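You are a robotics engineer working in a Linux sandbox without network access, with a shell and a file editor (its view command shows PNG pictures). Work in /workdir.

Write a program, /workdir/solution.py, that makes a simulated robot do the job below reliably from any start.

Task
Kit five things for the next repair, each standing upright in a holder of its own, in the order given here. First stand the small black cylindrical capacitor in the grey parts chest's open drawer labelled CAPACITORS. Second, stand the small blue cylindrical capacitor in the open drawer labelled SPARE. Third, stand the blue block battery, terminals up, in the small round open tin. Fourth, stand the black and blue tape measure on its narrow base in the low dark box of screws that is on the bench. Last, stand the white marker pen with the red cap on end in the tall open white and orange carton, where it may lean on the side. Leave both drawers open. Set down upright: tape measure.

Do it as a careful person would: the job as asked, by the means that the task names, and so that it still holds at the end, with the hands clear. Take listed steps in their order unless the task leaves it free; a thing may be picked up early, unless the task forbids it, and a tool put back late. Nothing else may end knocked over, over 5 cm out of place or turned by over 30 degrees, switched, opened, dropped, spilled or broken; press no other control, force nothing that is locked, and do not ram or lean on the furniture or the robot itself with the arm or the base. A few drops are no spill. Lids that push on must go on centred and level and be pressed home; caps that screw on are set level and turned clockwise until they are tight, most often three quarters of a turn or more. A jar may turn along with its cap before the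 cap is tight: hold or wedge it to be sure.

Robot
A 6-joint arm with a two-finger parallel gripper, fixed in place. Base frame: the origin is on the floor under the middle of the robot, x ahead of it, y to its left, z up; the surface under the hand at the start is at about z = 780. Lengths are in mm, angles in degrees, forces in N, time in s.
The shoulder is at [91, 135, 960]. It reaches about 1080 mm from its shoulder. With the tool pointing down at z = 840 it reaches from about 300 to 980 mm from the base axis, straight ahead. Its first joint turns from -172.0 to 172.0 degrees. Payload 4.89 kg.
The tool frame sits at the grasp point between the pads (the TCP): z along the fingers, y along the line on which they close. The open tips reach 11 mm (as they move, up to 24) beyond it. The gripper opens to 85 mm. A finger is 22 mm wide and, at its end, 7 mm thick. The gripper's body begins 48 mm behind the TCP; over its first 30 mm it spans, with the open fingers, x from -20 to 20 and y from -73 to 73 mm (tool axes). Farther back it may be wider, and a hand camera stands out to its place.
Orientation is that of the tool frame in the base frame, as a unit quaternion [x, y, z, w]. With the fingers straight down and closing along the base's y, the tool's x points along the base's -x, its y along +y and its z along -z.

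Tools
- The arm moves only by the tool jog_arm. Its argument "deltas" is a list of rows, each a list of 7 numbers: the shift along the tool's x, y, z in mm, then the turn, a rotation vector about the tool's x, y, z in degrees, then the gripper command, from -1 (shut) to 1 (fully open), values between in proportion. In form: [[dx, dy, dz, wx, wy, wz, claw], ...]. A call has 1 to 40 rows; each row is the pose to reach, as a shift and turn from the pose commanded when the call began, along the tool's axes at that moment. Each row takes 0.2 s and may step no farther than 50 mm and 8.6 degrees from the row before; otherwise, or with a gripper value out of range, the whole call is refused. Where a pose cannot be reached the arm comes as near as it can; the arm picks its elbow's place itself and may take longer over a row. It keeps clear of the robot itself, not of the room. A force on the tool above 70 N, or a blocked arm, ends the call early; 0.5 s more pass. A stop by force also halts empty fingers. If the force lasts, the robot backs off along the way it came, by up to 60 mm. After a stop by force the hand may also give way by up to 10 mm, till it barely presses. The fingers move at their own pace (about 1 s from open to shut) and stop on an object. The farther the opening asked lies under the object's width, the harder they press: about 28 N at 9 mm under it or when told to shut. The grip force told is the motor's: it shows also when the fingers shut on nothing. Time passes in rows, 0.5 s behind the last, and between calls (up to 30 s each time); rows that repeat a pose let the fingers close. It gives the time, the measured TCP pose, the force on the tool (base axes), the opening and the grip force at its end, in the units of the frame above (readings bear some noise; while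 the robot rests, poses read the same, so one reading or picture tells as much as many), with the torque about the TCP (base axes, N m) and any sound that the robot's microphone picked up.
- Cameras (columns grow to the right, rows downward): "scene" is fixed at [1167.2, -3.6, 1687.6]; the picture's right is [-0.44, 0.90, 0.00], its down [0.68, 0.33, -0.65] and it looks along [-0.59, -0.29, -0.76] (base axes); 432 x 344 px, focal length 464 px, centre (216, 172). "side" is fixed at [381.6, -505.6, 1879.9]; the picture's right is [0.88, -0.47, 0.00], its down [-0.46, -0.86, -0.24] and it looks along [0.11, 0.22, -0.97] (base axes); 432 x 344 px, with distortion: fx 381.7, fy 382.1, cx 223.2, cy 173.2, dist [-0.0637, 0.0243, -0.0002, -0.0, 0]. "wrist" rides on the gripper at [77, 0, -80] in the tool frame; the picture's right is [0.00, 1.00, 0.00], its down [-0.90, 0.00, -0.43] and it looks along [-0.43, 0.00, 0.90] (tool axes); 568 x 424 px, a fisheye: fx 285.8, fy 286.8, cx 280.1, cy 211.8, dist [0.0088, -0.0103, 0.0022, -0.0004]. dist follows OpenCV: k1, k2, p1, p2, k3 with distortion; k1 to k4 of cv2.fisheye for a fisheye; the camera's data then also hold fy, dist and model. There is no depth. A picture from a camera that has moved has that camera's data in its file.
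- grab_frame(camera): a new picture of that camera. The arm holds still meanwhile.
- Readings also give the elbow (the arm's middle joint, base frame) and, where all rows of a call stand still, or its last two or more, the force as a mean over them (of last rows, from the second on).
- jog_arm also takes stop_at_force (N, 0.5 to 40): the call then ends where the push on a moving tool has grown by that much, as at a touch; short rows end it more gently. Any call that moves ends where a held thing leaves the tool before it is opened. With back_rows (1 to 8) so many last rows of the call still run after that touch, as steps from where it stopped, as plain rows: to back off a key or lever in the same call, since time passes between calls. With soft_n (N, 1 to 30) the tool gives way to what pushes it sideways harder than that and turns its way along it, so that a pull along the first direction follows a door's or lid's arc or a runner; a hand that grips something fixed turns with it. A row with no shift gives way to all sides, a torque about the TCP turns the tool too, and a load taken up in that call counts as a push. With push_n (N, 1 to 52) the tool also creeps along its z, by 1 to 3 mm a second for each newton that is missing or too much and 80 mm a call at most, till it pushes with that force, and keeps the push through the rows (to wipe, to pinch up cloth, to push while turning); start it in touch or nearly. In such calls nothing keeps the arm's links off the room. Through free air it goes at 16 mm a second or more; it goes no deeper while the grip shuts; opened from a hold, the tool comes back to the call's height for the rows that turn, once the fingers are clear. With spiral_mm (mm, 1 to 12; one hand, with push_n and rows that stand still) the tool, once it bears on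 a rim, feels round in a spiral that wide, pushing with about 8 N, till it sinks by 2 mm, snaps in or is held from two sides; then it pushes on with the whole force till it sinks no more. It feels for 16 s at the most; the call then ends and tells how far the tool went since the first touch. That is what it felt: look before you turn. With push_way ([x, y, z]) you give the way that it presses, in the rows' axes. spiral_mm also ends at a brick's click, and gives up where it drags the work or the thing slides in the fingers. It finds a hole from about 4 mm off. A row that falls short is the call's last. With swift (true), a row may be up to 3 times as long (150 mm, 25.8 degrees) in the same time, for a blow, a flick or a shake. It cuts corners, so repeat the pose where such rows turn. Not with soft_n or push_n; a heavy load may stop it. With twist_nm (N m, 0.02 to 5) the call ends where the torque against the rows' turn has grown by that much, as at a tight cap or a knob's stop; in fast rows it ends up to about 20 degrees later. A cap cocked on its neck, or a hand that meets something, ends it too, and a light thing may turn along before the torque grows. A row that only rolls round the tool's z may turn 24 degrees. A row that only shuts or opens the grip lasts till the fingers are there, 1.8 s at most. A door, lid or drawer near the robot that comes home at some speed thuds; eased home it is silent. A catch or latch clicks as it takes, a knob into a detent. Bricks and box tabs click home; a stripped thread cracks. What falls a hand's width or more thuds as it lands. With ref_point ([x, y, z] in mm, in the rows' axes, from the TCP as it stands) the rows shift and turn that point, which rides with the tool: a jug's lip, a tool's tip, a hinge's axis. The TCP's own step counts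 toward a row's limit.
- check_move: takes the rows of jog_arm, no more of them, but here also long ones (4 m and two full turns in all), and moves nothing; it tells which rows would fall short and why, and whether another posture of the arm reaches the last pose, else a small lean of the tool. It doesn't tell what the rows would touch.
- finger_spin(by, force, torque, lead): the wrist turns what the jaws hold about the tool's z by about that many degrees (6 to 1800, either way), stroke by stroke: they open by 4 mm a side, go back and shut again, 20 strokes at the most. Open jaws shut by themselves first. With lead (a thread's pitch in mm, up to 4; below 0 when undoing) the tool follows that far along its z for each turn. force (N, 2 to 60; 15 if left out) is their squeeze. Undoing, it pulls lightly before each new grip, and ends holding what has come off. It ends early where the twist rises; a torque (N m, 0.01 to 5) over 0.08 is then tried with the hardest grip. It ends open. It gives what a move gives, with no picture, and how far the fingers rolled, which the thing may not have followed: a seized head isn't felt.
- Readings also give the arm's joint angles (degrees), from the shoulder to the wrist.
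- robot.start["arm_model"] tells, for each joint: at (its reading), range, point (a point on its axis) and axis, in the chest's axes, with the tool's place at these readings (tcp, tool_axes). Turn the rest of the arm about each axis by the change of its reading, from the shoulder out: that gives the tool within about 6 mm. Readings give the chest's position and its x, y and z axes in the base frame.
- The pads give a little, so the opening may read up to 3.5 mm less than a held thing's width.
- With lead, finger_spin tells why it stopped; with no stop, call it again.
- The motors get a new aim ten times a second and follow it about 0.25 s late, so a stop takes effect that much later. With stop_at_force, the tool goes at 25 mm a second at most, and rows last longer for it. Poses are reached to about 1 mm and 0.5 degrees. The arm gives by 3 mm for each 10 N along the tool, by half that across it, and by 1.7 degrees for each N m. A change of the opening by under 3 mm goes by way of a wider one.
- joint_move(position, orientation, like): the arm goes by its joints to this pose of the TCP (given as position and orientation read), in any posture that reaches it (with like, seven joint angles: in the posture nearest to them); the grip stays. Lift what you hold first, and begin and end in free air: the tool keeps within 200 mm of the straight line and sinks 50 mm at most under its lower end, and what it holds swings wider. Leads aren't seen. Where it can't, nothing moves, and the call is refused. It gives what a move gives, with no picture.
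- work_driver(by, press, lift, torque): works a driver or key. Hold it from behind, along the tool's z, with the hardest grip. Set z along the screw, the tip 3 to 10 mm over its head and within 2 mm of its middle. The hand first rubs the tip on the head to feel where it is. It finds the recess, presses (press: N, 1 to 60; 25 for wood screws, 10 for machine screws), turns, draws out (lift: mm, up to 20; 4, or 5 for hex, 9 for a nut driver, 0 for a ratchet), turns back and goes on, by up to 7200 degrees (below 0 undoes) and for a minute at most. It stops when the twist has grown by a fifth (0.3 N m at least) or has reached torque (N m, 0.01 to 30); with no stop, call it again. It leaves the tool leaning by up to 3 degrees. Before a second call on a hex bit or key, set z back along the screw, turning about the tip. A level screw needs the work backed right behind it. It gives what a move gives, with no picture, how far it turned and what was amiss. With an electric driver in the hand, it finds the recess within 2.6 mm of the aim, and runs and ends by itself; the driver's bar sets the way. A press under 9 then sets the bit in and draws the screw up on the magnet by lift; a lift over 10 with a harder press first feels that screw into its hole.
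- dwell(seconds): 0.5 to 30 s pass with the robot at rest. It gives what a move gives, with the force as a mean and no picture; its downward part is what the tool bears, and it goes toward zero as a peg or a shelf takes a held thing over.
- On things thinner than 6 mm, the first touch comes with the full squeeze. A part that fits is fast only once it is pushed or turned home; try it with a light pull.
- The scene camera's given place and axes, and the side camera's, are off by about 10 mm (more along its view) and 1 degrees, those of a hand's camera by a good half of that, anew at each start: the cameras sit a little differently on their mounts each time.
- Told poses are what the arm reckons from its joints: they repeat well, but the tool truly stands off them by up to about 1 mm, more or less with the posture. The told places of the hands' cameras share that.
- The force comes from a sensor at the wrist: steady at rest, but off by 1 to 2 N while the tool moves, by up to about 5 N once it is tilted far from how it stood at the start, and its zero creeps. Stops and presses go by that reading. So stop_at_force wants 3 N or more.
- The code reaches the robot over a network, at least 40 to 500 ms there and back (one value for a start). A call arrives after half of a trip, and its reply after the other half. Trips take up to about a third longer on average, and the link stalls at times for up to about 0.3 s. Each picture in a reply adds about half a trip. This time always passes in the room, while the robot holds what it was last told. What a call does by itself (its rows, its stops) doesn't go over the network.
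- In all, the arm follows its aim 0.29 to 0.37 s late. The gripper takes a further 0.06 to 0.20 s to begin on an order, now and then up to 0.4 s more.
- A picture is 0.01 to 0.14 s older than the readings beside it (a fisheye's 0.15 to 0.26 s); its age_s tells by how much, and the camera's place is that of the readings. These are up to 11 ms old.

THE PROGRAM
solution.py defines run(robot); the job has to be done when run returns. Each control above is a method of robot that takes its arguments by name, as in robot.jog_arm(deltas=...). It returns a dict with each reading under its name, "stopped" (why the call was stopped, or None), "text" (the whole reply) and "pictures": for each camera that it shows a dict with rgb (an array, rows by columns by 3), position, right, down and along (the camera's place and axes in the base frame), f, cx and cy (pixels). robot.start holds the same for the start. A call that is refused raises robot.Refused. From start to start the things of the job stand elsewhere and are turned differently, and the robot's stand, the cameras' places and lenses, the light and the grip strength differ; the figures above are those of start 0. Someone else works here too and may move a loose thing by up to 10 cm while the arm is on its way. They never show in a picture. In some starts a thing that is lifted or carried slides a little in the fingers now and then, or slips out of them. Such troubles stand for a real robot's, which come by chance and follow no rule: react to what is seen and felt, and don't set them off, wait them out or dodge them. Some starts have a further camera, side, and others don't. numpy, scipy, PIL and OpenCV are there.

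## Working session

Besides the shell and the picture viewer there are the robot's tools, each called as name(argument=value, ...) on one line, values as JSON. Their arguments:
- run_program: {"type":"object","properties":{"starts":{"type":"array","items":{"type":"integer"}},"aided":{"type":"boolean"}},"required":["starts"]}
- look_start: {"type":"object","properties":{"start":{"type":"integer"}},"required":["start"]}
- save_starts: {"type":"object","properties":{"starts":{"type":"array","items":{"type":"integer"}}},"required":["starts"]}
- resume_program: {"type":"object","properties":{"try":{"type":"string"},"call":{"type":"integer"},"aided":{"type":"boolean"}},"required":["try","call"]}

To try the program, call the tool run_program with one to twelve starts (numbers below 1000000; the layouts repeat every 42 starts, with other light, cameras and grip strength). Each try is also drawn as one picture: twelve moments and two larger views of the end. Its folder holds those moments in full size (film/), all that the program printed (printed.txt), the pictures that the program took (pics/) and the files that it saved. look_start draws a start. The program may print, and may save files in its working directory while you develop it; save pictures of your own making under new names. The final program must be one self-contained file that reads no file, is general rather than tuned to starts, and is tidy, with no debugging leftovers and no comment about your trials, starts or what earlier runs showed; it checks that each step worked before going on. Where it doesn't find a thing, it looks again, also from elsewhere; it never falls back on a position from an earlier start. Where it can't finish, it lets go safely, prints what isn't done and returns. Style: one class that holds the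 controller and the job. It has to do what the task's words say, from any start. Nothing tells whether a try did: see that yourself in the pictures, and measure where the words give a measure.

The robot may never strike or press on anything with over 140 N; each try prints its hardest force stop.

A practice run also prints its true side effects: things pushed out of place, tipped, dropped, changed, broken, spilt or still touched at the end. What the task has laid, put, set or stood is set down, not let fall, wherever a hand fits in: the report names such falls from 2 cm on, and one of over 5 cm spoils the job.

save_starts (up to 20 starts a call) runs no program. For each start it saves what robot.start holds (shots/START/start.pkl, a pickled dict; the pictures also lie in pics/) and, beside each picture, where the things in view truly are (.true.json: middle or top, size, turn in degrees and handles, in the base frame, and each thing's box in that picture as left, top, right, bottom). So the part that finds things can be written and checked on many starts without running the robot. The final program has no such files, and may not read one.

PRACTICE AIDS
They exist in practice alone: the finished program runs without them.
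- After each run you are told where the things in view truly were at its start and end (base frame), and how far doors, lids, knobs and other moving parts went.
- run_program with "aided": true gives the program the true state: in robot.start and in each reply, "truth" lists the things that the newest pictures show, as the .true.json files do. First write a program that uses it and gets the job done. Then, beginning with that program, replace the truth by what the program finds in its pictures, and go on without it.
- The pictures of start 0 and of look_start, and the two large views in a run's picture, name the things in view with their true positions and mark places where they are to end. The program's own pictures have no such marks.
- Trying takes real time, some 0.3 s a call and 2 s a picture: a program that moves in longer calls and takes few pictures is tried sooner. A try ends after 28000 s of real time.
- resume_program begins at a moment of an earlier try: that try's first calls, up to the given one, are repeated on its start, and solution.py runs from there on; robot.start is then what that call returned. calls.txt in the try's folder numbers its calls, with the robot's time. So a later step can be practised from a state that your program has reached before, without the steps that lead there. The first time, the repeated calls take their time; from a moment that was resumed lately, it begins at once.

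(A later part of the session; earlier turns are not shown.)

run_program(starts=[0,1,5], aided=true)

```text
start 0: the program ran to its end; ended at 155 s after 110 calls; force stops 0; side effects: none; picture: runs/004_start0/film.png
truly, at the start (base frame, mm): capacitor middle [433.0, -210.0, 798.0], turned -118.0 degrees; capacitors drawer top [764.0, -537.0, 900.0], turned -135.0 degrees; capacitor middle [461.0, -192.0, 798.0], turned 45.0 degrees; spare drawer top [629.0, -672.0, 900.0], turned -135.0 degrees; block battery middle [452.0, -317.0, 804.0], turned -149.0 degrees; small tin middle [356.0, -383.0, 799.0], turned -104.0 degrees; tape measure middle [584.0, -124.0, 813.0], turned -118.0 degrees; box of wood screws middle [593.0, -310.0, 806.0], turned -38.0 degrees; marker pen middle [676.0, 26.0, 789.0], turned 108.0 degrees; light bulb box middle [665.0, -179.0, 839.0], turned 69.0 degrees; wooden stand middle [1882.0, 661.0, 415.0], turned -76.0 degrees
truly, at the end (base frame, mm): capacitor middle [758.0, -531.0, 919.0], turned 178.0 degrees; capacitors drawer top [764.0, -537.0, 900.0], turned -135.0 degrees; capacitor middle [625.0, -666.0, 919.0], turned 30.0 degrees; spare drawer top [629.0, -672.0, 900.0], turned -135.0 degrees; block battery middle [357.0, -380.0, 806.0], turned 129.0 degrees; small tin middle [357.0, -383.0, 799.0], turned -104.0 degrees; tape measure middle [581.0, -128.0, 813.0], turned -116.0 degrees; box of wood screws middle [593.0, -310.0, 806.0], turned -38.0 degrees; marker pen middle [676.0, 26.0, 789.0], turned 108.0 degrees; light bulb box middle [665.0, -179.0, 839.0], turned 69.0 degrees; wooden stand middle [1882.0, 661.0, 415.0], turned -76.0 degrees; charging plug middle [687.0, -401.0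, 784.0], turned 150.0 degrees; air gun hose middle [898.0, -200.0, 811.0]; iron cord middle [843.0, -292.0, 788.0]; mobile phone middle [647.0, -470.0, 784.0], turned 150.0 degrees
truly, parts that move: air heat knob turns from 0 (shut) to 270 (open) degrees: 0 at the start, 0 to 0 on the way, 0 at the end; air flow knob turns from 0 (shut) to 270 (open) degrees: 135 at the start, 135 to 135 on the way, 135 at the end; alcohol spray bottle trigger turns from 0 (shut) to 20 (open) degrees: -0 at the start, -0 to -0 on the way, -0 at the end; iron heat knob turns from 0 (shut) to 270 (open) degrees: 0 at the start, 0 to 0 on the way, 0 at the end; capacitors drawer slides from 0 (shut) to 105 (open) mm: 105 at the start, 104.9 to 105 on the way, 104.9 at the end; spare drawer slides from 0 (shut) to 105 (open) mm: 105 at the start, 105 to 105 on the way, 105 at the end; cells drawer slides from 0 (shut) to 105 (open) mm: 0 at the start, 0 to 0 on the way, 0 at the end; diodes drawer slides from 0 (shut) to 105 (open) mm: 0 at the start, 0 to 0 on the way, 0 at the end
as far along as the tool got
PLACE battery True -1.905226242912704
  jog t130.4 [ 357.2 -382.4  837.5  -50.2    0.     0.1] err [ 0.  0.  0. -0.  0. -0.] F [0.5, 0.0, 0.9] w 24.5 0.1  
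      TRUE battery ([357.0, -380.0, 806.0], 129.0, 0) in tool [ 2.   1.4 31.5]
      TRUE tin ([357.0, -383.0, 799.0], -104.0, 0) in tool [-0.3 -0.5 38.5]
  jog t132.6 [ 356.  -383.   882.5  -50.     0.     0. ] err [-0.9 -0.4 -0.3 -0.2  0.   0.1] F [-0.4, -0.4, 0.5] w 24.5 0.1  
  jog t135.1 [ 356. -383. 1000.  -50.    0.    0.] err [-1.  -0.3 -0.8 -0.2  0.   0.1] F [0.4, 0.4, 0.4] w 24.5 0.0  
  jog t136.2 [ 356. -383. 1000.  -50.    0.    0.] err [-1.  -0.3 -0.9 -0.2  0.   0.1] F [0.1, 0.2, 0.0] w 24.5 0.1  
 choose [ 584.  -124.   843.6   62.     0.     0. ] gap 2.0 every row is in reach
  jog t140.4 [ 584. -124. 1000.   62.    0.    0.] err [-0.8  0.   0.   0.   0.2  0.1] F [0.2, 0.5, 0.4] w 54.5 0.2  
  jog t142.3 [ 584. -124.  945.   62.    0.    0.] err [-0.2 -0.9  0.1  0.   0.2  0.1] F [-0.1, 0.4, 0.4] w 54.5 0.0  
  jog t144.4 [ 584.  -124.   893.6   62.     0.     0. ] err [-0.3 -0.5  0.7  0.   0.2  0.1] F [-0.2, 0.3, 0.7] w 54.5 0.0  
  jog t147.3 [ 584.  -124.   843.6   62.     0.     0. ] err [-0.1 -0.4  0.8  0.   0.2  0.1] F [-0.1, 0.4, 0.3] w 54.5 0.0  
  jog t149.0 [ 584.  -124.   843.6   62.     0.     0. ] err [-0.1 -0.4  0.9  0.   0.2  0.1] F [0.0, 0.3, 0.7] w 32.0 27.6  
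  jog t150.9 [ 584.  -124.   873.6   62.     0.     0. ] err [-0.4 -0.5  0.4  0.   0.2  0.1] F [0.1, 0.3, 0.2] w 8.0 1.1  
      TRUE tape measure ([581.0, -128.0, 813.0], -116.0, 1) in tool [ 4.9  0.8 60.6]
  jog t152.0 [ 584. -124. 1000.   62.    0.    0.] err [  -0.4   -0.5 -126.     0.     0.2    0.1] F [0.0, 0.3, 0.4] w 0.0 22.8 stopped in row 1: the held thing left the tool; the commanded pose is now the measured one 
time_s: 152.0
position: [583.6, -124.5, 874.0]
orientation: [-0.515, 0.857, 0.0, 0.002]
ft_force: [0.0, 0.3, 0.4]
wrist_torque: [-0.04, 0.03, -0.02]
opening: 0.0
grasp_force: 22.8
joint angles: [-27.9, 16.4, 0.0, 113.5, 130.0, 89.8, -89.9]
elbow: [170.0, -50.0, 1367.9]
joints allow a turn about the tool's z of: [260.0, -80.0]
chest position: [-0.3, -0.3, 959.9]
chest axes: [[1.0, 0.0, 0.0001], [0.0, 1.0, 0.0], [-0.0001, 0.0, 1.0]]
stopped in row 1: the held thing left the tool; the commanded pose is now the measured one
FAILED LOST tape measure
  jog t154.4 [ 583.6 -124.5 1050.    62.     0.     0. ] err [ 0.   0.1 -0.1 -0.   0.2  0.1] F [-0.3, 0.4, 0.1] w 0.0 22.5

start 1: the program ran to its end; ended at 223 s after 149 calls; force stops 0; side effects: none; picture: runs/004_start1/film.png
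truly, at the start (base frame, mm): capacitor middle [420.0, -96.0, 798.0], turned -75.0 degrees; capacitors drawer top [658.0, -572.0, 900.0], turned -135.0 degrees; capacitor middle [388.0, -229.0, 798.0], turned -136.0 degrees; spare drawer top [523.0, -707.0, 900.0], turned -135.0 degrees; block battery middle [292.0, -235.0, 804.0], turned 161.0 degrees; small tin middle [380.0, -349.0, 799.0], turned 57.0 degrees; tape measure middle [720.0, 2.0, 813.0], turned 176.0 degrees; box of wood screws middle [532.0, -214.0, 806.0], turned -45.0 degrees; marker pen middle [731.0, 161.0, 789.0], turned 1.0 degrees; light bulb box middle [685.0, -142.0, 839.0], turned 44.0 degrees; wooden stand middle [1775.0, 626.0, 415.0], turned -76.0 degrees; capacitors drawer middle [669.0, -583.0, 913.0], slid to 105.0 (shut 0.0, open 105.0); spare drawer middle [534.0, -718.0, 913.0], slid to 105.0 (shut 0.0, open 105.0); mobile phone middle [541.0, -505.0, 784.0], turned 150.0 degrees; paint brush middle [435.0, -597.0, 787.0], turned -47.0 degrees; charging plug middle [581.0, -436.0, 784.0], turned 150.0 degrees
truly, at the end (base frame, mm): capacitor middle [652.0, -567.0, 919.0], turned -111.0 degrees; capacitors drawer top [658.0, -572.0, 900.0], turned -135.0 degrees; spare drawer top [523.0, -707.0, 900.0], turned -135.0 degrees; block battery middle [381.0, -348.0, 806.0], turned 130.0 degrees; small tin middle [381.0, -348.0, 799.0], turned 57.0 degrees; tape measure middle [532.0, -214.0, 816.0], turned 135.0 degrees; box of wood screws middle [533.0, -214.0, 806.0], turned -45.0 degrees; marker pen middle [685.0, -143.0, 850.0], turned 3.0 degrees; light bulb box middle [685.0, -142.0, 839.0], turned 44.0 degrees; wooden stand middle [1775.0, 626.0, 415.0], turned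 -76.0 degrees; air gun hose middle [792.0, -235.0, 811.0]; iron cord middle [736.0, -327.0, 788.0]; alcohol spray bottle trigger middle [848.0, -424.0, 960.0], turned to -0.0 degrees (shut 0.0, open 20.0); tin lid middle [813.0, 36.0, 785.0], turned -135.0 degrees; air flow knob middle [936.0, -243.0, 848.0], turned to 135.0 degrees (shut 0.0, open 270.0); iron heat knob middle [915.0, -289.0, 848.0], turned to 0.0 degrees (shut 0.0, open 270.0)
truly, parts that move: capacitors drawer slides from 0 (shut) to 105 (open) mm: 105 at the start, 104.9 to 105 on the way, 104.9 at the end; spare drawer slides from 0 (shut) to 105 (open) mm: 105 at the start, 104.9 to 105 on the way, 104.9 at the end; air heat knob turns from 0 (shut) to 270 (open) degrees: 0 at the start, 0 to 0 on the way, 0 at the end; air flow knob turns from 0 (shut) to 270 (open) degrees: 135 at the start, 135 to 135 on the way, 135 at the end; air switch turns from -12 (shut) to 12 (open) degrees: -12 at the start, -12 to -12 on the way, -12 at the end; iron heat knob turns from 0 (shut) to 270 (open) degrees: 0 at the start, 0 to 0 on the way, 0 at the end; alcohol spray bottle trigger turns from 0 (shut) to 20 (open) degrees: -0 at the start, -0 to -0 on the way, -0 at the end; cells drawer slides from 0 (shut) to 105 (open) mm: 0 at the start, 0 to 0 on the way, 0 at the end
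0.0, 0.0], [0.0, 1.0, 0.0], [0.0, 0.0, 1.0]]
 choose [ 665.2 -141.7  907.8   -1.    65.     0. ] gap 19.6 every row is in reach
  jog t203.4 [ 665.2 -141.7 1060.    -1.    65.     0. ] err [-0.6  0.8  0.2  0.   0.3  0.2] F [-2.0, -2.7, -1.2] w 20.4 35.8  
      TRUE marker ([685.0, -142.0, 1002.0], -176.0, 90) in tool [44.2 -0.  42.4]
      TRUE marker ([685.0, -142.0, 1002.0], -175.0, 90) in tool [44.2 -0.  42.4]
      TRUE marker ([685.0, -142.0, 1002.0], -176.0, 90) in tool [44.2 -0.  42.4]
  jog t210.4 [ 665.2 -141.7  919.8   -1.    65.     0. ] err [-0.6  0.2  0.1  0.   0.3  0.2] F [-1.7, -3.3, -0.9] w 20.4 35.4  
      TRUE marker ([684.0, -142.0, 862.0], -179.0, 90) in tool [44.5 -0.  41.4]
  jog t212.8 [ 665.2 -141.7  901.8   -1.    65.     0. ] err [-0.8 -0.  12.   0.3  0.3  0.4] F [-2.2, -2.9, -0.1] w 20.4 35.7 stopped in row 9: the force on the tool changed by as much as was asked; the commanded pose now lies on the row's line, as far along as the tool got 
      TRUE marker ([684.0, -142.0, 856.0], 176.0, 90) in tool [33.6 -0.  36.4]
time_s: 212.8
position: [664.4, -141.7, 913.8]
orientation: [0.007, 0.842, -0.006, 0.539]
ft_force: [-2.2, -2.9, -0.1]
wrist_torque: [0.17, -0.27, 0.42]
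opening: 20.4
grasp_force: 35.7
joint angles: [-38.8, 34.7, 0.0, 131.5, 226.0, 56.4, -18.0]
elbow: [253.0, -146.1, 1309.1]
joints allow a turn about the tool's z of: [190.0, -150.0]
chest position: [-0.0, -0.2, 959.8]
chest axes: [[1.0, 0.0, 0.0], [0.0, 1.0, 0.0], [0.0, 0.0, 1.0]]
stopped in row 9: the force on the tool changed by as much as was asked; the commanded pose now lies on the row's line, as far along as the tool got
PLACE marker True 5.985905707831648
  jog t214.6 [ 664.4 -141.7  913.8   -0.7   65.3    0.4] err [-0.1  0.1  0.3  0.   0.   0. ] F [-1.9, -2.7, 0.5] w 29.9 0.1  
      TRUE marker ([683.0, -145.0, 851.0], -127.0, 91) in tool [49.2 -2.8 43.2]
      TRUE carton ([684.0, -144.0, 840.0], 44.0, 2) in tool [58.8 -1.8 48.7]
  jog t216.8 [ 665.2 -141.7  958.8   -1.    65.     0. ] err [ 0.7  0.2 -0.2  0.3 -0.4  0.4] F [-1.9, -2.7, -1.7] w 29.9 0.0  
      TRUE marker ([685.0, -143.0, 850.0], 3.0, 90) in tool [90.2 -1.  63.9]
      TRUE carton ([685.0, -142.0, 839.0], 44.0, 0) in tool [100.2  -0.   68.5]
  jog t219.1 [ 665.2 -141.7 1060.    -1.    65.     0. ] err [ 1.2 -0.1 -0.2  0.3 -0.4  0.4] F [-1.8, -2.7, -0.8] w 29.9 0.1  
  jog t222.7 [ 665.2 -141.7 1060.    -1.     0.     0. ] err [ 0.9 -0.1 -0.6 -0.1 -0.2  0. ] F [0.3, 0.6, 0.5] w 29.9 0.1

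start 5: the program ran to its end; ended at 78 s after 58 calls; force stops 0; side effects: capacitor tipped; picture: runs/004_start5/film.png
truly, at the start (base frame, mm): capacitor middle [473.0, -163.0, 798.0], turned -71.0 degrees; capacitors drawer top [764.0, -608.0, 900.0], turned -135.0 degrees; capacitor middle [337.0, -366.0, 798.0], turned 79.0 degrees; spare drawer top [629.0, -743.0, 900.0], turned -135.0 degrees; block battery middle [390.0, -372.0, 804.0], turned -8.0 degrees; small tin middle [530.0, -322.0, 799.0], turned -91.0 degrees; tape measure middle [552.0, -188.0, 813.0], turned -19.0 degrees; box of wood screws middle [647.0, -282.0, 806.0], turned 49.0 degrees; marker pen middle [665.0, -71.0, 789.0], turned 158.0 degrees; light bulb box middle [779.0, -165.0, 839.0], turned -129.0 degrees; wooden stand middle [1882.0, 591.0, 415.0], turned -76.0 degrees
truly, at the end (base frame, mm): capacitor middle [758.0, -602.0, 919.0], turned -95.0 degrees; capacitors drawer top [764.0, -608.0, 900.0], turned -135.0 degrees; capacitor middle [335.0, -384.0, 788.0], turned -6.0 degrees; spare drawer top [629.0, -743.0, 900.0], turned -135.0 degrees; block battery middle [390.0, -372.0, 804.0], turned -8.0 degrees; small tin middle [530.0, -322.0, 799.0], turned -91.0 degrees; tape measure middle [552.0, -188.0, 813.0], turned -19.0 degrees; box of wood screws middle [647.0, -282.0, 806.0], turned 49.0 degrees; marker pen middle [665.0, -71.0, 789.0], turned 158.0 degrees; light bulb box middle [779.0, -165.0, 839.0], turned -129.0 degrees; mobile phone middle [647.0, -541.0, 784.0], turned 150.0 degrees
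truly, parts that move: air heat knob turns from 0 (shut) to 270 (open) degrees: 0 at the start, 0 to 0 on the way, 0 at the end; air flow knob turns from 0 (shut) to 270 (open) degrees: 135 at the start, 135 to 135 on the way, 135 at the end; iron heat knob turns from 0 (shut) to 270 (open) degrees: 0 at the start, 0 to 0 on the way, 0 at the end; alcohol spray bottle trigger turns from 0 (shut) to 20 (open) degrees: -0 at the start, -0 to -0 on the way, -0 at the end; capacitors drawer slides from 0 (shut) to 105 (open) mm: 105 at the start, 104.8 to 105 on the way, 104.9 at the end; spare drawer slides from 0 (shut) to 105 (open) mm: 105 at the start, 105 to 105 on the way, 105 at the end; cells drawer slides from 0 (shut) to 105 (open) mm: 0 at the start, 0 to 0 on the way, 0 at the end; diodes drawer slides from 0 (shut) to 105 (open) mm: 0 at the start, 0 to 0 on the way, 0 at the end
r [ 0.  0.  0. -0.  0. -0.] F [-0.7, 0.7, 0.1] w 28.4 0.1  
      TRUE black capacitor ([758.0, -602.0, 919.0], -95.0, 0) in tool [-0.   0.2 14.5]
  jog t57.1 [ 755.5 -599.5  978.   -45.    15.     0. ] err [ 0.3  0.3 -0.4 -0.3 -0.4  0.1] F [0.3, 0.8, -0.1] w 28.4 0.1  
  jog t58.9 [ 755.5 -599.5  995.   -45.    15.     0. ] err [ 1.2  0.7 -0.3 -0.3 -0.4  0.1] F [-0.2, 0.7, -0.3] w 28.4 0.2  
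  jog t59.9 [ 755.5 -599.5  995.   -45.    15.     0. ] err [ 1.2  0.7 -0.3 -0.3 -0.4  0.1] F [-0.1, 0.4, -0.3] w 28.4 0.0  
 choose [ 334.4 -362.9  811.9  -50.    15.     0. ] gap 13.9 every row is in reach
  jog t63.2 [ 334.4 -362.9  995.   -50.    15.     0. ] err [2.  1.8 2.  0.  0.  0.4] F [0.8, 0.6, -0.6] w 36.4 0.1  
  jog t65.1 [ 334.4 -362.9  945.   -50.    15.     0. ] err [ 1.4  1.1  2.3  0.  -0.2  0.2] F [-0.2, 0.4, 0.3] w 36.4 0.0  
  jog t67.0 [ 334.4 -362.9  861.9  -50.    15.     0. ] err [ 1.2  1.8  2.7  0.  -0.2  0.2] F [0.2, 0.5, 0.5] w 36.4 0.0  
  jog t69.8 [ 334.4 -362.9  811.9  -50.    15.     0. ] err [ 0.4  1.   2.4  0.  -0.2  0.2] F [-0.4, 1.0, 0.0] w 36.4 0.1  
  jog t71.6 [ 334.4 -362.9  811.9  -50.    15.     0. ] err [ 0.4  0.9  2.2  0.  -0.2  0.2] F [-0.2, 1.0, 0.1] w 15.6 29.1  
      TRUE blue capacitor ([338.0, -365.0, 798.0], 79.0, 0) in tool [-0.1  1.4 14.5]
  jog t73.4 [ 334.4 -362.9  841.9  -50.    15.     0. ] err [ 0.6  1.1  2.4  0.  -0.2  0.2] F [0.5, 0.3, -1.3] w 15.6 28.9  
      TRUE blue capacitor ([338.0, -365.0, 828.0], 79.0, 0) in tool [-0.1  1.4 14.5]
  jog t75.5 [ 334.4 -362.9 1000.   -50.    15.     0. ] err [  1.1   1.4 -18.5   0.   -0.1   0.2] F [-0.5, 0.8, 0.5] w 0.0 20.8 stopped in row 8: the held thing left the tool; the commanded pose is now the measured one 
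      TRUE blue capacitor ([335.0, -384.0, 788.0], -6.0, 90) in tool [ 38.9 -13.1 209. ]
time_s: 75.5
position: [335.5, -361.5, 981.5]
orientation: [0.419, 0.899, -0.056, 0.117]
ft_force: [-0.5, 0.8, 0.5]
wrist_torque: [-0.09, -0.06, 0.02]
opening: 0.0
grasp_force: 20.8
joint angles: [-72.9, -9.8, 0.0, 128.3, 132.4, 84.5, -22.2]
elbow: [45.0, 71.0, 1379.0]
joints allow a turn about the tool's z of: [190.0, -150.0]
chest position: [-0.3, -0.0, 960.0]
chest axes: [[1.0, 0.0, 0.0], [0.0, 1.0, -0.0001], [0.0, 0.0001, 1.0]]
stopped in row 8: the held thing left the tool; the commanded pose is now the measured one
FAILED LOST blue capacitor
  jog t77.5 [ 335.5 -361.5 1050.   -50.     0.     0. ] err [ 0.   0.2 -0.3 -0.1 -0.1  0. ] F [0.6, -0.5, 0.8] w 0.0 21.2
```

```bash
cd /workdir; for s in 0 1 5; do echo "=== $s"; grep -E "^  jog|TRUE|choose|check|MOVED|PLACE|FAILED|TOUCH|foot" runs/004_start$s/printed.txt | sed -e 's/stopped in row/STOP/; s/the force on the tool changed.*//' | cut -c1-190 | tail -n +9 > /tmp/o$s; done; cat /tmp/o0 | head -75; echo ======; grep -n -A60 "PLACE battery" /tmp/o1
```

```text
=== 0
=== 1
=== 5
  jog t25.5 [ 671.8 -480.8 1050.   -45.     5.     0. ] err [-0.5 -0.1 -0.1 -0.2  0.1  0.1] F [0.3, 0.0, 0.5] w 85.2 0.0  
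 choose [ 431.7 -210.5  812.4   20.     5.     0. ] gap 15.4 every row is in reach
  jog t28.5 [ 431.7 -210.5 1050.    20.     5.     0. ] err [-0.2 -0.1  0.2 -0.1 -0.1  0.2] F [-0.3, 0.2, 0.0] w 36.5 0.1  
  jog t30.6 [ 431.7 -210.5  945.    20.     5.     0. ] err [ 0.1 -0.  -0.4 -0.2 -0.2  0. ] F [0.3, -0.1, 0.7] w 36.5 0.2  
  jog t32.7 [ 431.7 -210.5  862.4   20.     5.     0. ] err [ 0.3 -0.3  0.2 -0.2 -0.2  0. ] F [0.2, -0.1, 0.4] w 36.5 0.1  
  jog t35.6 [ 431.7 -210.5  812.4   20.     5.     0. ] err [ 0.1 -0.3 -0.2 -0.2 -0.2  0. ] F [0.1, 0.5, 0.7] w 36.5 0.0  
  jog t37.6 [ 431.7 -210.5  812.4   20.     5.     0. ] err [ 0.1 -0.3 -0.2 -0.2 -0.2  0. ] F [0.2, 0.3, 0.8] w 15.5 27.7  
  jog t39.5 [ 431.7 -210.5  842.4   20.     5.     0. ] err [-0.  -0.  -0.7 -0.2 -0.2  0. ] F [0.2, -0.1, 0.1] w 15.5 27.4  
      TRUE black capacitor ([433.0, -209.0, 828.0], -118.0, 0) in tool [-0.4  0.9 14.5]
  jog t42.0 [ 431.7 -210.5 1000.    20.     5.     0. ] err [-0.3  0.2  0.1 -0.2 -0.2  0. ] F [0.1, 0.2, 0.3] w 15.5 28.1  
      TRUE black capacitor ([433.0, -209.0, 986.0], -118.0, 0) in tool [-0.5  0.9 14.1]
 choose [ 757.4 -530.4  932.4  -45.     5.     0. ] gap 99.0 every row is in reach
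  jog t47.1 [ 757.4 -530.4  995.   -45.     5.     0. ] err [-0.4 -0.3 -0.2 -0.1  0.1  0.1] F [-0.3, 0.6, 0.2] w 15.5 27.4  
      TRUE black capacitor ([758.0, -531.0, 981.0], 177.0, 0) in tool [ 0.4  0.  14. ]
  jog t48.6 [ 757.4 -530.4  994.4  -45.     5.     0. ] err [-0.5 -0.3  0.4 -0.1  0.1  0.1] F [-0.1, 0.2, 0.4] w 15.5 28.0  
  jog t51.5 [ 757.4 -530.4  944.4  -45.     5.     0. ] err [-0.4 -0.4 -0.1 -0.1  0.1  0.1] F [0.1, -0.3, 0.9] w 15.5 27.7  
      TRUE black capacitor ([758.0, -531.0, 930.0], 177.0, 0) in tool [ 0.4  0.  14.4]
  jog t54.8 [ 757.4 -530.4  926.4  -45.     5.     0. ] err [-0.6 -0.3  7.3 -0.1  0.1  0.1] F [0.2, 0.0, 1.1] w 15.5 27.6 STOP 13: 
      TRUE black capacitor ([758.0, -531.0, 920.0], 177.0, 0) in tool [-0.3  0.   6.4]
PLACE black capacitor True 1.304825480351269
  jog t56.6 [ 756.8 -530.7  933.7  -45.1    5.1    0.1] err [ 0.  0.  0. -0. -0. -0.] F [0.3, 0.3, 0.4] w 28.5 0.2  
      TRUE black capacitor ([758.0, -531.0, 919.0], 178.0, 0) in tool [ 0.3  0.7 14.7]
  jog t58.7 [ 757.4 -530.4  978.7  -45.     5.     0. ] err [ 0.2  0.2 -0.4 -0.1  0.1  0.1] F [0.3, 0.0, 0.5] w 28.5 0.1  
  jog t60.7 [ 757.4 -530.4  995.   -45.     5.     0. ] err [ 0.5 -0.  -0.1 -0.1  0.1  0.1] F [-0.2, 0.1, 0.3] w 28.5 0.2  
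  jog t61.8 [ 757.4 -530.4  995.   -45.     5.     0. ] err [ 0.5 -0.  -0.1 -0.1  0.1  0.1] F [-0.2, 0.0, 0.6] w 28.5 0.1  
 choose [ 461.  -192.   812.5  -30.     0.     0. ] gap 42.2 every row is in reach
  jog t65.0 [ 461. -192.  995.  -30.    0.    0.] err [-0.4  0.1  0.7  0.1 -0.1 -0.1] F [0.6, 0.3, 0.2] w 36.5 0.1  
  jog t66.9 [ 461. -192.  945.  -30.    0.    0.] err [ 0.  -0.2  0.8  0.1 -0.1 -0.1] F [0.2, 0.5, 0.8] w 36.5 0.2  
  jog t69.0 [ 461.  -192.   862.5  -30.     0.     0. ] err [-0.6  0.2  0.6  0.1 -0.1 -0.1] F [0.5, -0.2, 0.7] w 36.5 0.1  
  jog t71.9 [ 461.  -192.   812.5  -30.     0.     0. ] err [-0.4  0.   0.8  0.1 -0.1 -0.1] F [-0.1, 0.4, 0.8] w 36.5 0.2  
  jog t73.9 [ 461.  -192.   812.5  -30.     0.     0. ] err [-0.4  0.   0.8  0.1 -0.1 -0.1] F [0.0, 0.5, 0.7] w 15.2 27.8  
  jog t75.7 [ 461.  -192.   842.5  -30.     0.     0. ] err [-0.4 -0.1  0.3  0.1 -0.1 -0.1] F [0.0, 0.0, 0.4] w 15.2 27.9  
      TRUE blue capacitor ([461.0, -192.0, 828.0], 45.0, 0) in tool [ 0.   0.  14.5]
  jog t78.3 [ 461. -192. 1000.  -30.    0.    0.] err [-0.5 -0.4  0.7  0.1 -0.1 -0.1] F [-0.1, -0.2, 0.4] w 15.2 27.5  
      TRUE blue capacitor ([461.0, -192.0, 984.0], 45.0, 0) in tool [ 0.  0. 16.]
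 choose [ 623.3 -666.3  932.5  -45.     0.     0. ] gap 99.0 every row is in reach
  jog t83.8 [ 623.3 -666.3  995.   -45.     0.     0. ] err [ 0.7 -0.2 -0.5  0.2 -0.  -0.1] F [-0.1, 0.5, 0.8] w 15.2 28.3  
      TRUE blue capacitor ([625.0, -666.0, 977.0], 30.0, 0) in tool [-0.9  1.4 18. ]
  jog t85.3 [ 623.3 -666.3  994.5  -45.     0.     0. ] err [ 0.8 -0.1  0.1  0.2 -0.  -0.1] F [-0.1, 0.4, 0.8] w 15.2 27.6  
  jog t88.2 [ 623.3 -666.3  944.5  -45.     0.     0. ] err [ 0.4 -0.3  0.2  0.2  0.1 -0. ] F [0.3, 0.4, 0.7] w 15.2 27.7  
      TRUE blue capacitor ([625.0, -666.0, 927.0], 30.0, 0) in tool [-0.9  1.4 17.5]
  jog t90.7 [ 623.3 -666.3  926.5  -45.     0.     0. ] err [ 0.2  0.2 10.7  0.2 -0.  -0.1] F [0.1, 0.0, 1.0] w 15.2 28.0 STOP 10: 
      TRUE blue capacitor ([625.0, -666.0, 920.0], 30.0, 0) in tool [-0.9  1.4  6.5]
PLACE blue capacitor True 4.746018414734749
  jog t92.6 [ 623.5 -666.1  937.2  -44.8   -0.    -0.1] err [0. 0. 0. 0. 0. 0.] F [-0.3, 0.2, 0.2] w 28.5 0.0  
      TRUE blue capacitor ([625.0, -666.0, 919.0], 30.0, 0) in tool [-1.   1.1 18.2]
  jog t94.7 [ 623.3 -666.3  982.2  -45.     0.     0. ] err [ 0.3  0.1 -0.1 -0.3  0.2 -0.1] F [0.0, 1.1, -0.3] w 28.5 0.1  
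  jog t96.6 [ 623.3 -666.3  995.   -45.     0.     0. ] err [ 0.5 -0.2  0.  -0.3  0.1 -0.1] F [0.0, 0.5, 0.0] w 28.5 0.2  
  jog t97.7 [ 623.3 -666.3  995.   -45.     0.     0. ] err [ 0.5 -0.3  0.  -0.3  0.1 -0.1] F [0.2, 0.2, 0.0] w 28.5 0.1  
 choose [ 452.  -317.   835.4   31.     0.     0. ] gap 58.2 every row is in reach
  jog t101.2 [ 452. -317.  995.   31.    0.    0.] err [ 0.8  0.5  0.1 -0.1 -0.1  0.2] F [0.1, -0.2, 0.4] w 38.5 0.0  
  jog t103.1 [ 452. -317.  945.   31.    0.    0.] err [ 1.   0.2  0.6 -0.1 -0.1  0.1] F [-0.4, 0.6, 1.0] w 38.5 0.0  
  jog t105.2 [ 452.  -317.   885.4   31.     0.     0. ] err [ 1.   0.4  0.2 -0.1 -0.1  0.1] F [-0.3, 0.3, 0.7] w 38.5 0.1  
  jog t108.1 [ 452.  -317.   835.4   31.     0.     0. ] err [ 1.4  0.   0.7 -0.1 -0.1  0.1] F [0.6, 0.5, 0.4] w 38.5 0.0  
  jog t110.0 [ 452.  -317.   835.4   31.     0.     0. ] err [ 1.4  0.   0.7 -0.1 -0.1  0.1] F [0.8, 0.1, 0.8] w 17.5 27.8  
      TRUE battery ([452.0, -318.0, 804.0], -149.0, 0) in tool [ 0.5 -0.9 31.4]
  jog t111.9 [ 452.  -317.   865.4   31.     0.     0. ] err [ 1.3  0.3  0.3 -0.1 -0.1  0.1] F [-0.1, 0.2, -0.3] w 17.5 27.5  
      TRUE battery ([452.0, -317.0, 834.0], -149.0, 0) in tool [ 0.   0.  31.4]
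  jog t114.2 [ 452. -317. 1000.   31.    0.    0.] err [ 1.2  0.  -0.3 -0.1 -0.1  0.1] F [0.3, 0.0, -0.1] w 17.5 27.8  
      TRUE battery ([452.0, -317.0, 968.0], -149.0, 0) in tool [ 0.  0. 32.]
 choose [ 356.  -383.   839.4  -50.     0.     0. ] gap 99.0 every row is in reach
  jog t119.8 [ 356. -383. 1000.  -50.    0.    0.] err [ 0.8  0.3  0.4 -0.2  0.   0.1] F [0.2, 0.1, -0.1] w 17.5 27.3  
      TRUE battery ([356.0, -381.0, 969.0], 130.0, 0) in tool [ 1.5  1.3 31. ]
  jog t122.5 [ 356.  -383.   901.4  -50.     0.     0. ] err [ 0.7  0.6  0.3 -0.2  0.   0.1] F [-0.5, 0.5, 0.1] w 17.5 28.1  
      TRUE battery ([356.0, -381.0, 870.0], 130.0, 0) in tool [ 1.5  1.3 31.4]
  jog t125.4 [ 356.  -383.   851.4  -50.     0.     0. ] err [ 0.9  0.2  0.3 -0.2  0.   0.1] F [-0.2, 0.3, 0.2] w 17.5 28.4  
      TRUE battery ([356.0, -381.0, 820.0], 130.0, 0) in tool [ 1.5  1.3 31.4]
  jog t128.8 [ 356.  -383.   833.4  -50.     0.     0. ] err [ 1.2  0.6  4.1 -0.2  0.   0.1] F [0.6, 0.1, 1.2] w 17.5 28.3 STOP 14: 
      TRUE battery ([356.0, -381.0, 806.0], 130.0, 0) in tool [ 1.5  1.3 27.4]
PLACE battery True -1.905226242912704
  jog t130.4 [ 357.2 -382.4  837.5  -50.2    0.     0.1] err [ 0.  0.  0. -0.  0. -0.] F [0.5, 0.0, 0.9] w 24.5 0.1  
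      TRUE battery ([357.0, -380.0, 806.0], 129.0, 0) in tool [ 2.   1.4 31.5]
      TRUE tin ([357.0, -383.0, 799.0], -104.0, 0) in tool [-0.3 -0.5 38.5]
  jog t132.6 [ 356.  -383.   882.5  -50.     0.     0. ] err [-0.9 -0.4 -0.3 -0.2  0.   0.1] F [-0.4, -0.4, 0.5] w 24.5 0.1  
  jog t135.1 [ 356. -383. 1000.  -50.    0.    0.] err [-1.  -0.3 -0.8 -0.2  0.   0.1] F [0.4, 0.4, 0.4] w 24.5 0.0  
======
73:PLACE battery True 2.094773757087296
74-  jog t133.7 [ 381.  -348.6  841.5  -50.2   -0.3   -0. ] err [ 0.  0.  0.  0.  0. -0.] F [0.0, 0.6, 0.7] w 24.5 0.0  
75-      TRUE battery ([381.0, -348.0, 806.0], 130.0, 0) in tool [ 0.3  0.4 35.5]
76-      TRUE tin ([381.0, -348.0, 799.0], 57.0, 0) in tool [ 0.3  0.4 42.5]
77-  jog t135.9 [ 380.  -349.   886.5  -50.     0.     0. ] err [-0.5  0.8 -0.2 -0.2  0.3 -0.1] F [0.1, 1.4, -0.8] w 24.5 0.0  
78-  jog t138.5 [ 380. -349. 1000.  -50.    0.    0.] err [-0.4  1.   0.  -0.2  0.3 -0.1] F [0.2, 0.2, -0.7] w 24.5 0.1  
79-  jog t139.6 [ 380. -349. 1000.  -50.    0.    0.] err [-0.4  1.   0.  -0.2  0.3 -0.1] F [0.2, 0.6, -0.8] w 24.5 0.0  
80- choose [720.    2.  843.6  -4.    0.    0. ] gap 36.6 every row is in reach
81-  jog t143.1 [ 720.    2. 1000.   -4.    0.    0.] err [-0.4  0.9  0.  -0.  -0.1  0.1] F [0.5, 0.1, 0.0] w 54.4 0.0  
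82-  jog t145.0 [720.   2. 945.  -4.   0.   0.] err [-0.3  0.3  0.7 -0.1  0.1 -0. ] F [0.5, 0.3, -0.2] w 54.4 0.0  
83-  jog t147.2 [720.    2.  893.6  -4.    0.    0. ] err [ 0.1  0.4  0.6 -0.1  0.1 -0. ] F [0.3, 0.4, 0.6] w 54.4 0.1  
84-  jog t150.2 [720.    2.  843.6  -4.    0.    0. ] err [ 0.1  0.   0.6 -0.1  0.1 -0. ] F [0.1, 0.7, 0.2] w 54.4 0.0  
85-  jog t152.1 [720.    2.  843.6  -4.    0.    0. ] err [ 0.1  0.   0.7 -0.1  0.1 -0. ] F [0.6, 0.2, 0.1] w 32.0 35.9  
86-  jog t154.1 [720.    2.  873.6  -4.    0.    0. ] err [ 0.1  0.2  0.4 -0.1  0.1 -0. ] F [0.2, 0.7, -3.0] w 32.0 35.1  
87-      TRUE tape measure ([720.0, 2.0, 843.0], 176.0, 1) in tool [ 0.   0.  30.6]
88-  jog t156.4 [ 720.    2. 1000.   -4.    0.    0.] err [-0.6  0.7  0.5 -0.1  0.1 -0. ] F [1.0, 0.1, -3.3] w 32.0 35.9  
89-      TRUE tape measure ([719.0, 3.0, 970.0], 176.0, 1) in tool [ 1.1  0.9 30. ]
90- choose [ 532.  -214.   849.6  -45.     0.     0. ] gap 63.3 every row is in reach
91-  jog t160.5 [ 532. -214. 1000.  -45.    0.    0.] err [-0.6  0.7  0.5  0.1  0.5 -0.1] F [-0.2, 0.6, -2.4] w 32.0 35.4  
92-      TRUE tape measure ([531.0, -213.0, 970.0], 135.0, 1) in tool [ 1.4 -0.  30. ]
93-  jog t163.1 [ 532.  -214.   911.6  -45.     0.     0. ] err [-0.5  1.1  0.4  0.1  0.5 -0.1] F [0.7, 1.7, -2.1] w 32.0 35.7  
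94-      TRUE tape measure ([532.0, -213.0, 881.0], 135.0, 1) in tool [ 0.7  0.7 30.6]
95-  jog t166.1 [ 532.  -214.   861.6  -45.     0.     0. ] err [ 0.3  0.9  0.5  0.1  0.5 -0.1] F [0.4, 0.4, -2.1] w 32.0 35.5  
96-      TRUE tape measure ([532.0, -213.0, 831.0], 135.0, 0) in tool [ 0.7  0.7 30.6]
97-  jog t169.6 [ 532.  -214.   843.6  -45.     0.     0. ] err [ 0.1  0.4  3.7  0.1  0.3 -0.1] F [0.6, 0.0, -2.3] w 32.0 36.1 STOP 14: 
98-      TRUE tape measure ([532.0, -213.0, 817.0], 135.0, 0) in tool [ 0.7  0.7 26.6]
99-PLACE tape measure True -2.2699566908089537
100-  jog t171.6 [ 532.1 -213.6  847.3  -44.9    0.3   -0.1] err [ 0.2 -0.2  0.2 -0.  -0.  -0. ] F [1.3, 0.6, 0.6] w 44.4 0.1  
101-      TRUE tape measure ([532.0, -214.0, 816.0], 135.0, 1) in tool [-0.  -0.4 31.3]
102-      TRUE screw box ([533.0, -214.0, 806.0], -45.0, 0) in tool [-0.7  0.3 41.3]
103-  jog t173.8 [ 532.  -214.   892.3  -45.     0.     0. ] err [ 0.4  0.2  0.5  0.1 -0.1 -0.1] F [0.7, 0.6, -0.2] w 44.4 0.1  
104-  jog t176.1 [ 532. -214. 1000.  -45.    0.    0.] err [ 0.5  0.   0.   0.1 -0.1 -0.1] F [0.5, 0.0, -0.5] w 44.4 0.0  
105-  jog t177.2 [ 532. -214. 1000.  -45.    0.    0.] err [ 0.5  0.  -0.1  0.1 -0.1 -0.1] F [0.6, 0.1, -0.1] w 44.4 0.0  
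106- choose [788.3 162.  808.8   1.  -25.    0. ] gap 99.0 every row is in reach
107-  jog t181.6 [ 788.3  162.  1000.     1.   -25.     0. ] err [ 1.3 -1.1  0.   0.1 -0.3 -0.2] F [0.0, 1.9, 1.2] w 40.5 0.0  
108-  jog t184.3 [788.3 162.  960.    1.  -25.    0. ] err [ 1.1 -0.9 -0.1  0.1 -0.2 -0.2] F [-0.2, 1.4, 0.9] w 40.5 0.1  
109-  jog t186.7 [788.3 162.  858.8   1.  -25.    0. ] err [ 0.5 -0.7 -0.7  0.1 -0.2 -0.2] F [0.7, 1.7, 1.3] w 40.5 0.1  
110-  jog t189.7 [788.3 162.  808.8   1.  -25.    0. ] err [ 0.6 -0.4 -0.4  0.1 -0.2 -0.2] F [0.9, 1.4, 0.9] w 40.5 0.0  
111-  jog t191.6 [788.3 162.  808.8   1.  -25.    0. ] err [ 0.6 -0.3 -0.2  0.1 -0.2 -0.2] F [1.3, 1.7, 1.1] w 20.4 35.3  
112-  jog t193.6 [788.3 162.  838.8   1.  -25.    0. ] err [ 0.6 -0.  -0.5  0.1 -0.2 -0.2] F [0.3, 1.7, 0.1] w 20.4 35.8  
113-      TRUE marker ([731.0, 161.0, 819.0], 1.0, 0) in tool [43.6 -0.  42.1]
114-  jog t196.1 [ 788.3  162.  1000.     1.   -25.     0. ] err [ 1.  -0.6 -0.2  0.1 -0.2 -0.2] F [0.4, 1.6, 0.5] w 20.4 35.8  
115-      TRUE marker ([731.0, 160.0, 980.0], 1.0, 0) in tool [43.5 -1.  42.4]
116-foot [104.8  -0.   70.7]
117-  jog t197.7 [ 788.3  162.  1060.     1.   -25.     0. ] err [ -0.6  -1.  -25.3   0.1   0.   -0.2] F [0.9, 1.9, 0.8] w 20.4 36.1  
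118-      TRUE marker ([730.0, 160.0, 1015.0], 1.0, 0) in tool [33.8 -1.  65.4]
119- choose [ 665.2 -141.7  907.8   -1.    65.     0. ] gap 19.6 every row is in reach
120-  jog t203.4 [ 665.2 -141.7 1060.    -1.    65.     0. ] err [-0.6  0.8  0.2  0.   0.3  0.2] F [-2.0, -2.7, -1.2] w 20.4 35.8  
121-      TRUE marker ([685.0, -142.0, 1002.0], -176.0, 90) in tool [44.2 -0.  42.4]
122-      TRUE marker ([685.0, -142.0, 1002.0], -175.0, 90) in tool [44.2 -0.  42.4]
123-      TRUE marker ([685.0, -142.0, 1002.0], -176.0, 90) in tool [44.2 -0.  42.4]
124-  jog t210.4 [ 665.2 -141.7  919.8   -1.    65.     0. ] err [-0.6  0.2  0.1  0.   0.3  0.2] F [-1.7, -3.3, -0.9] w 20.4 35.4  
125-      TRUE marker ([684.0, -142.0, 862.0], -179.0, 90) in tool [44.5 -0.  41.4]
126-  jog t212.8 [ 665.2 -141.7  901.8   -1.    65.     0. ] err [-0.8 -0.  12.   0.3  0.3  0.4] F [-2.2, -2.9, -0.1] w 20.4 35.7 STOP 9: 
127-      TRUE marker ([684.0, -142.0, 856.0], 176.0, 90) in tool [33.6 -0.  36.4]
128-PLACE marker True 5.985905707831648
129-  jog t214.6 [ 664.4 -141.7  913.8   -0.7   65.3    0.4] err [-0.1  0.1  0.3  0.   0.   0. ] F [-1.9, -2.7, 0.5] w 29.9 0.1  
130-      TRUE marker ([683.0, -145.0, 851.0], -127.0, 91) in tool [49.2 -2.8 43.2]
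131-      TRUE carton ([684.0, -144.0, 840.0], 44.0, 2) in tool [58.8 -1.8 48.7]
132-  jog t216.8 [ 665.2 -141.7  958.8   -1.    65.     0. ] err [ 0.7  0.2 -0.2  0.3 -0.4  0.4] F [-1.9, -2.7, -1.7] w 29.9 0.0  
133-      TRUE marker ([685.0, -143.0, 850.0], 3.0, 90) in tool [90.2 -1.  63.9]
```

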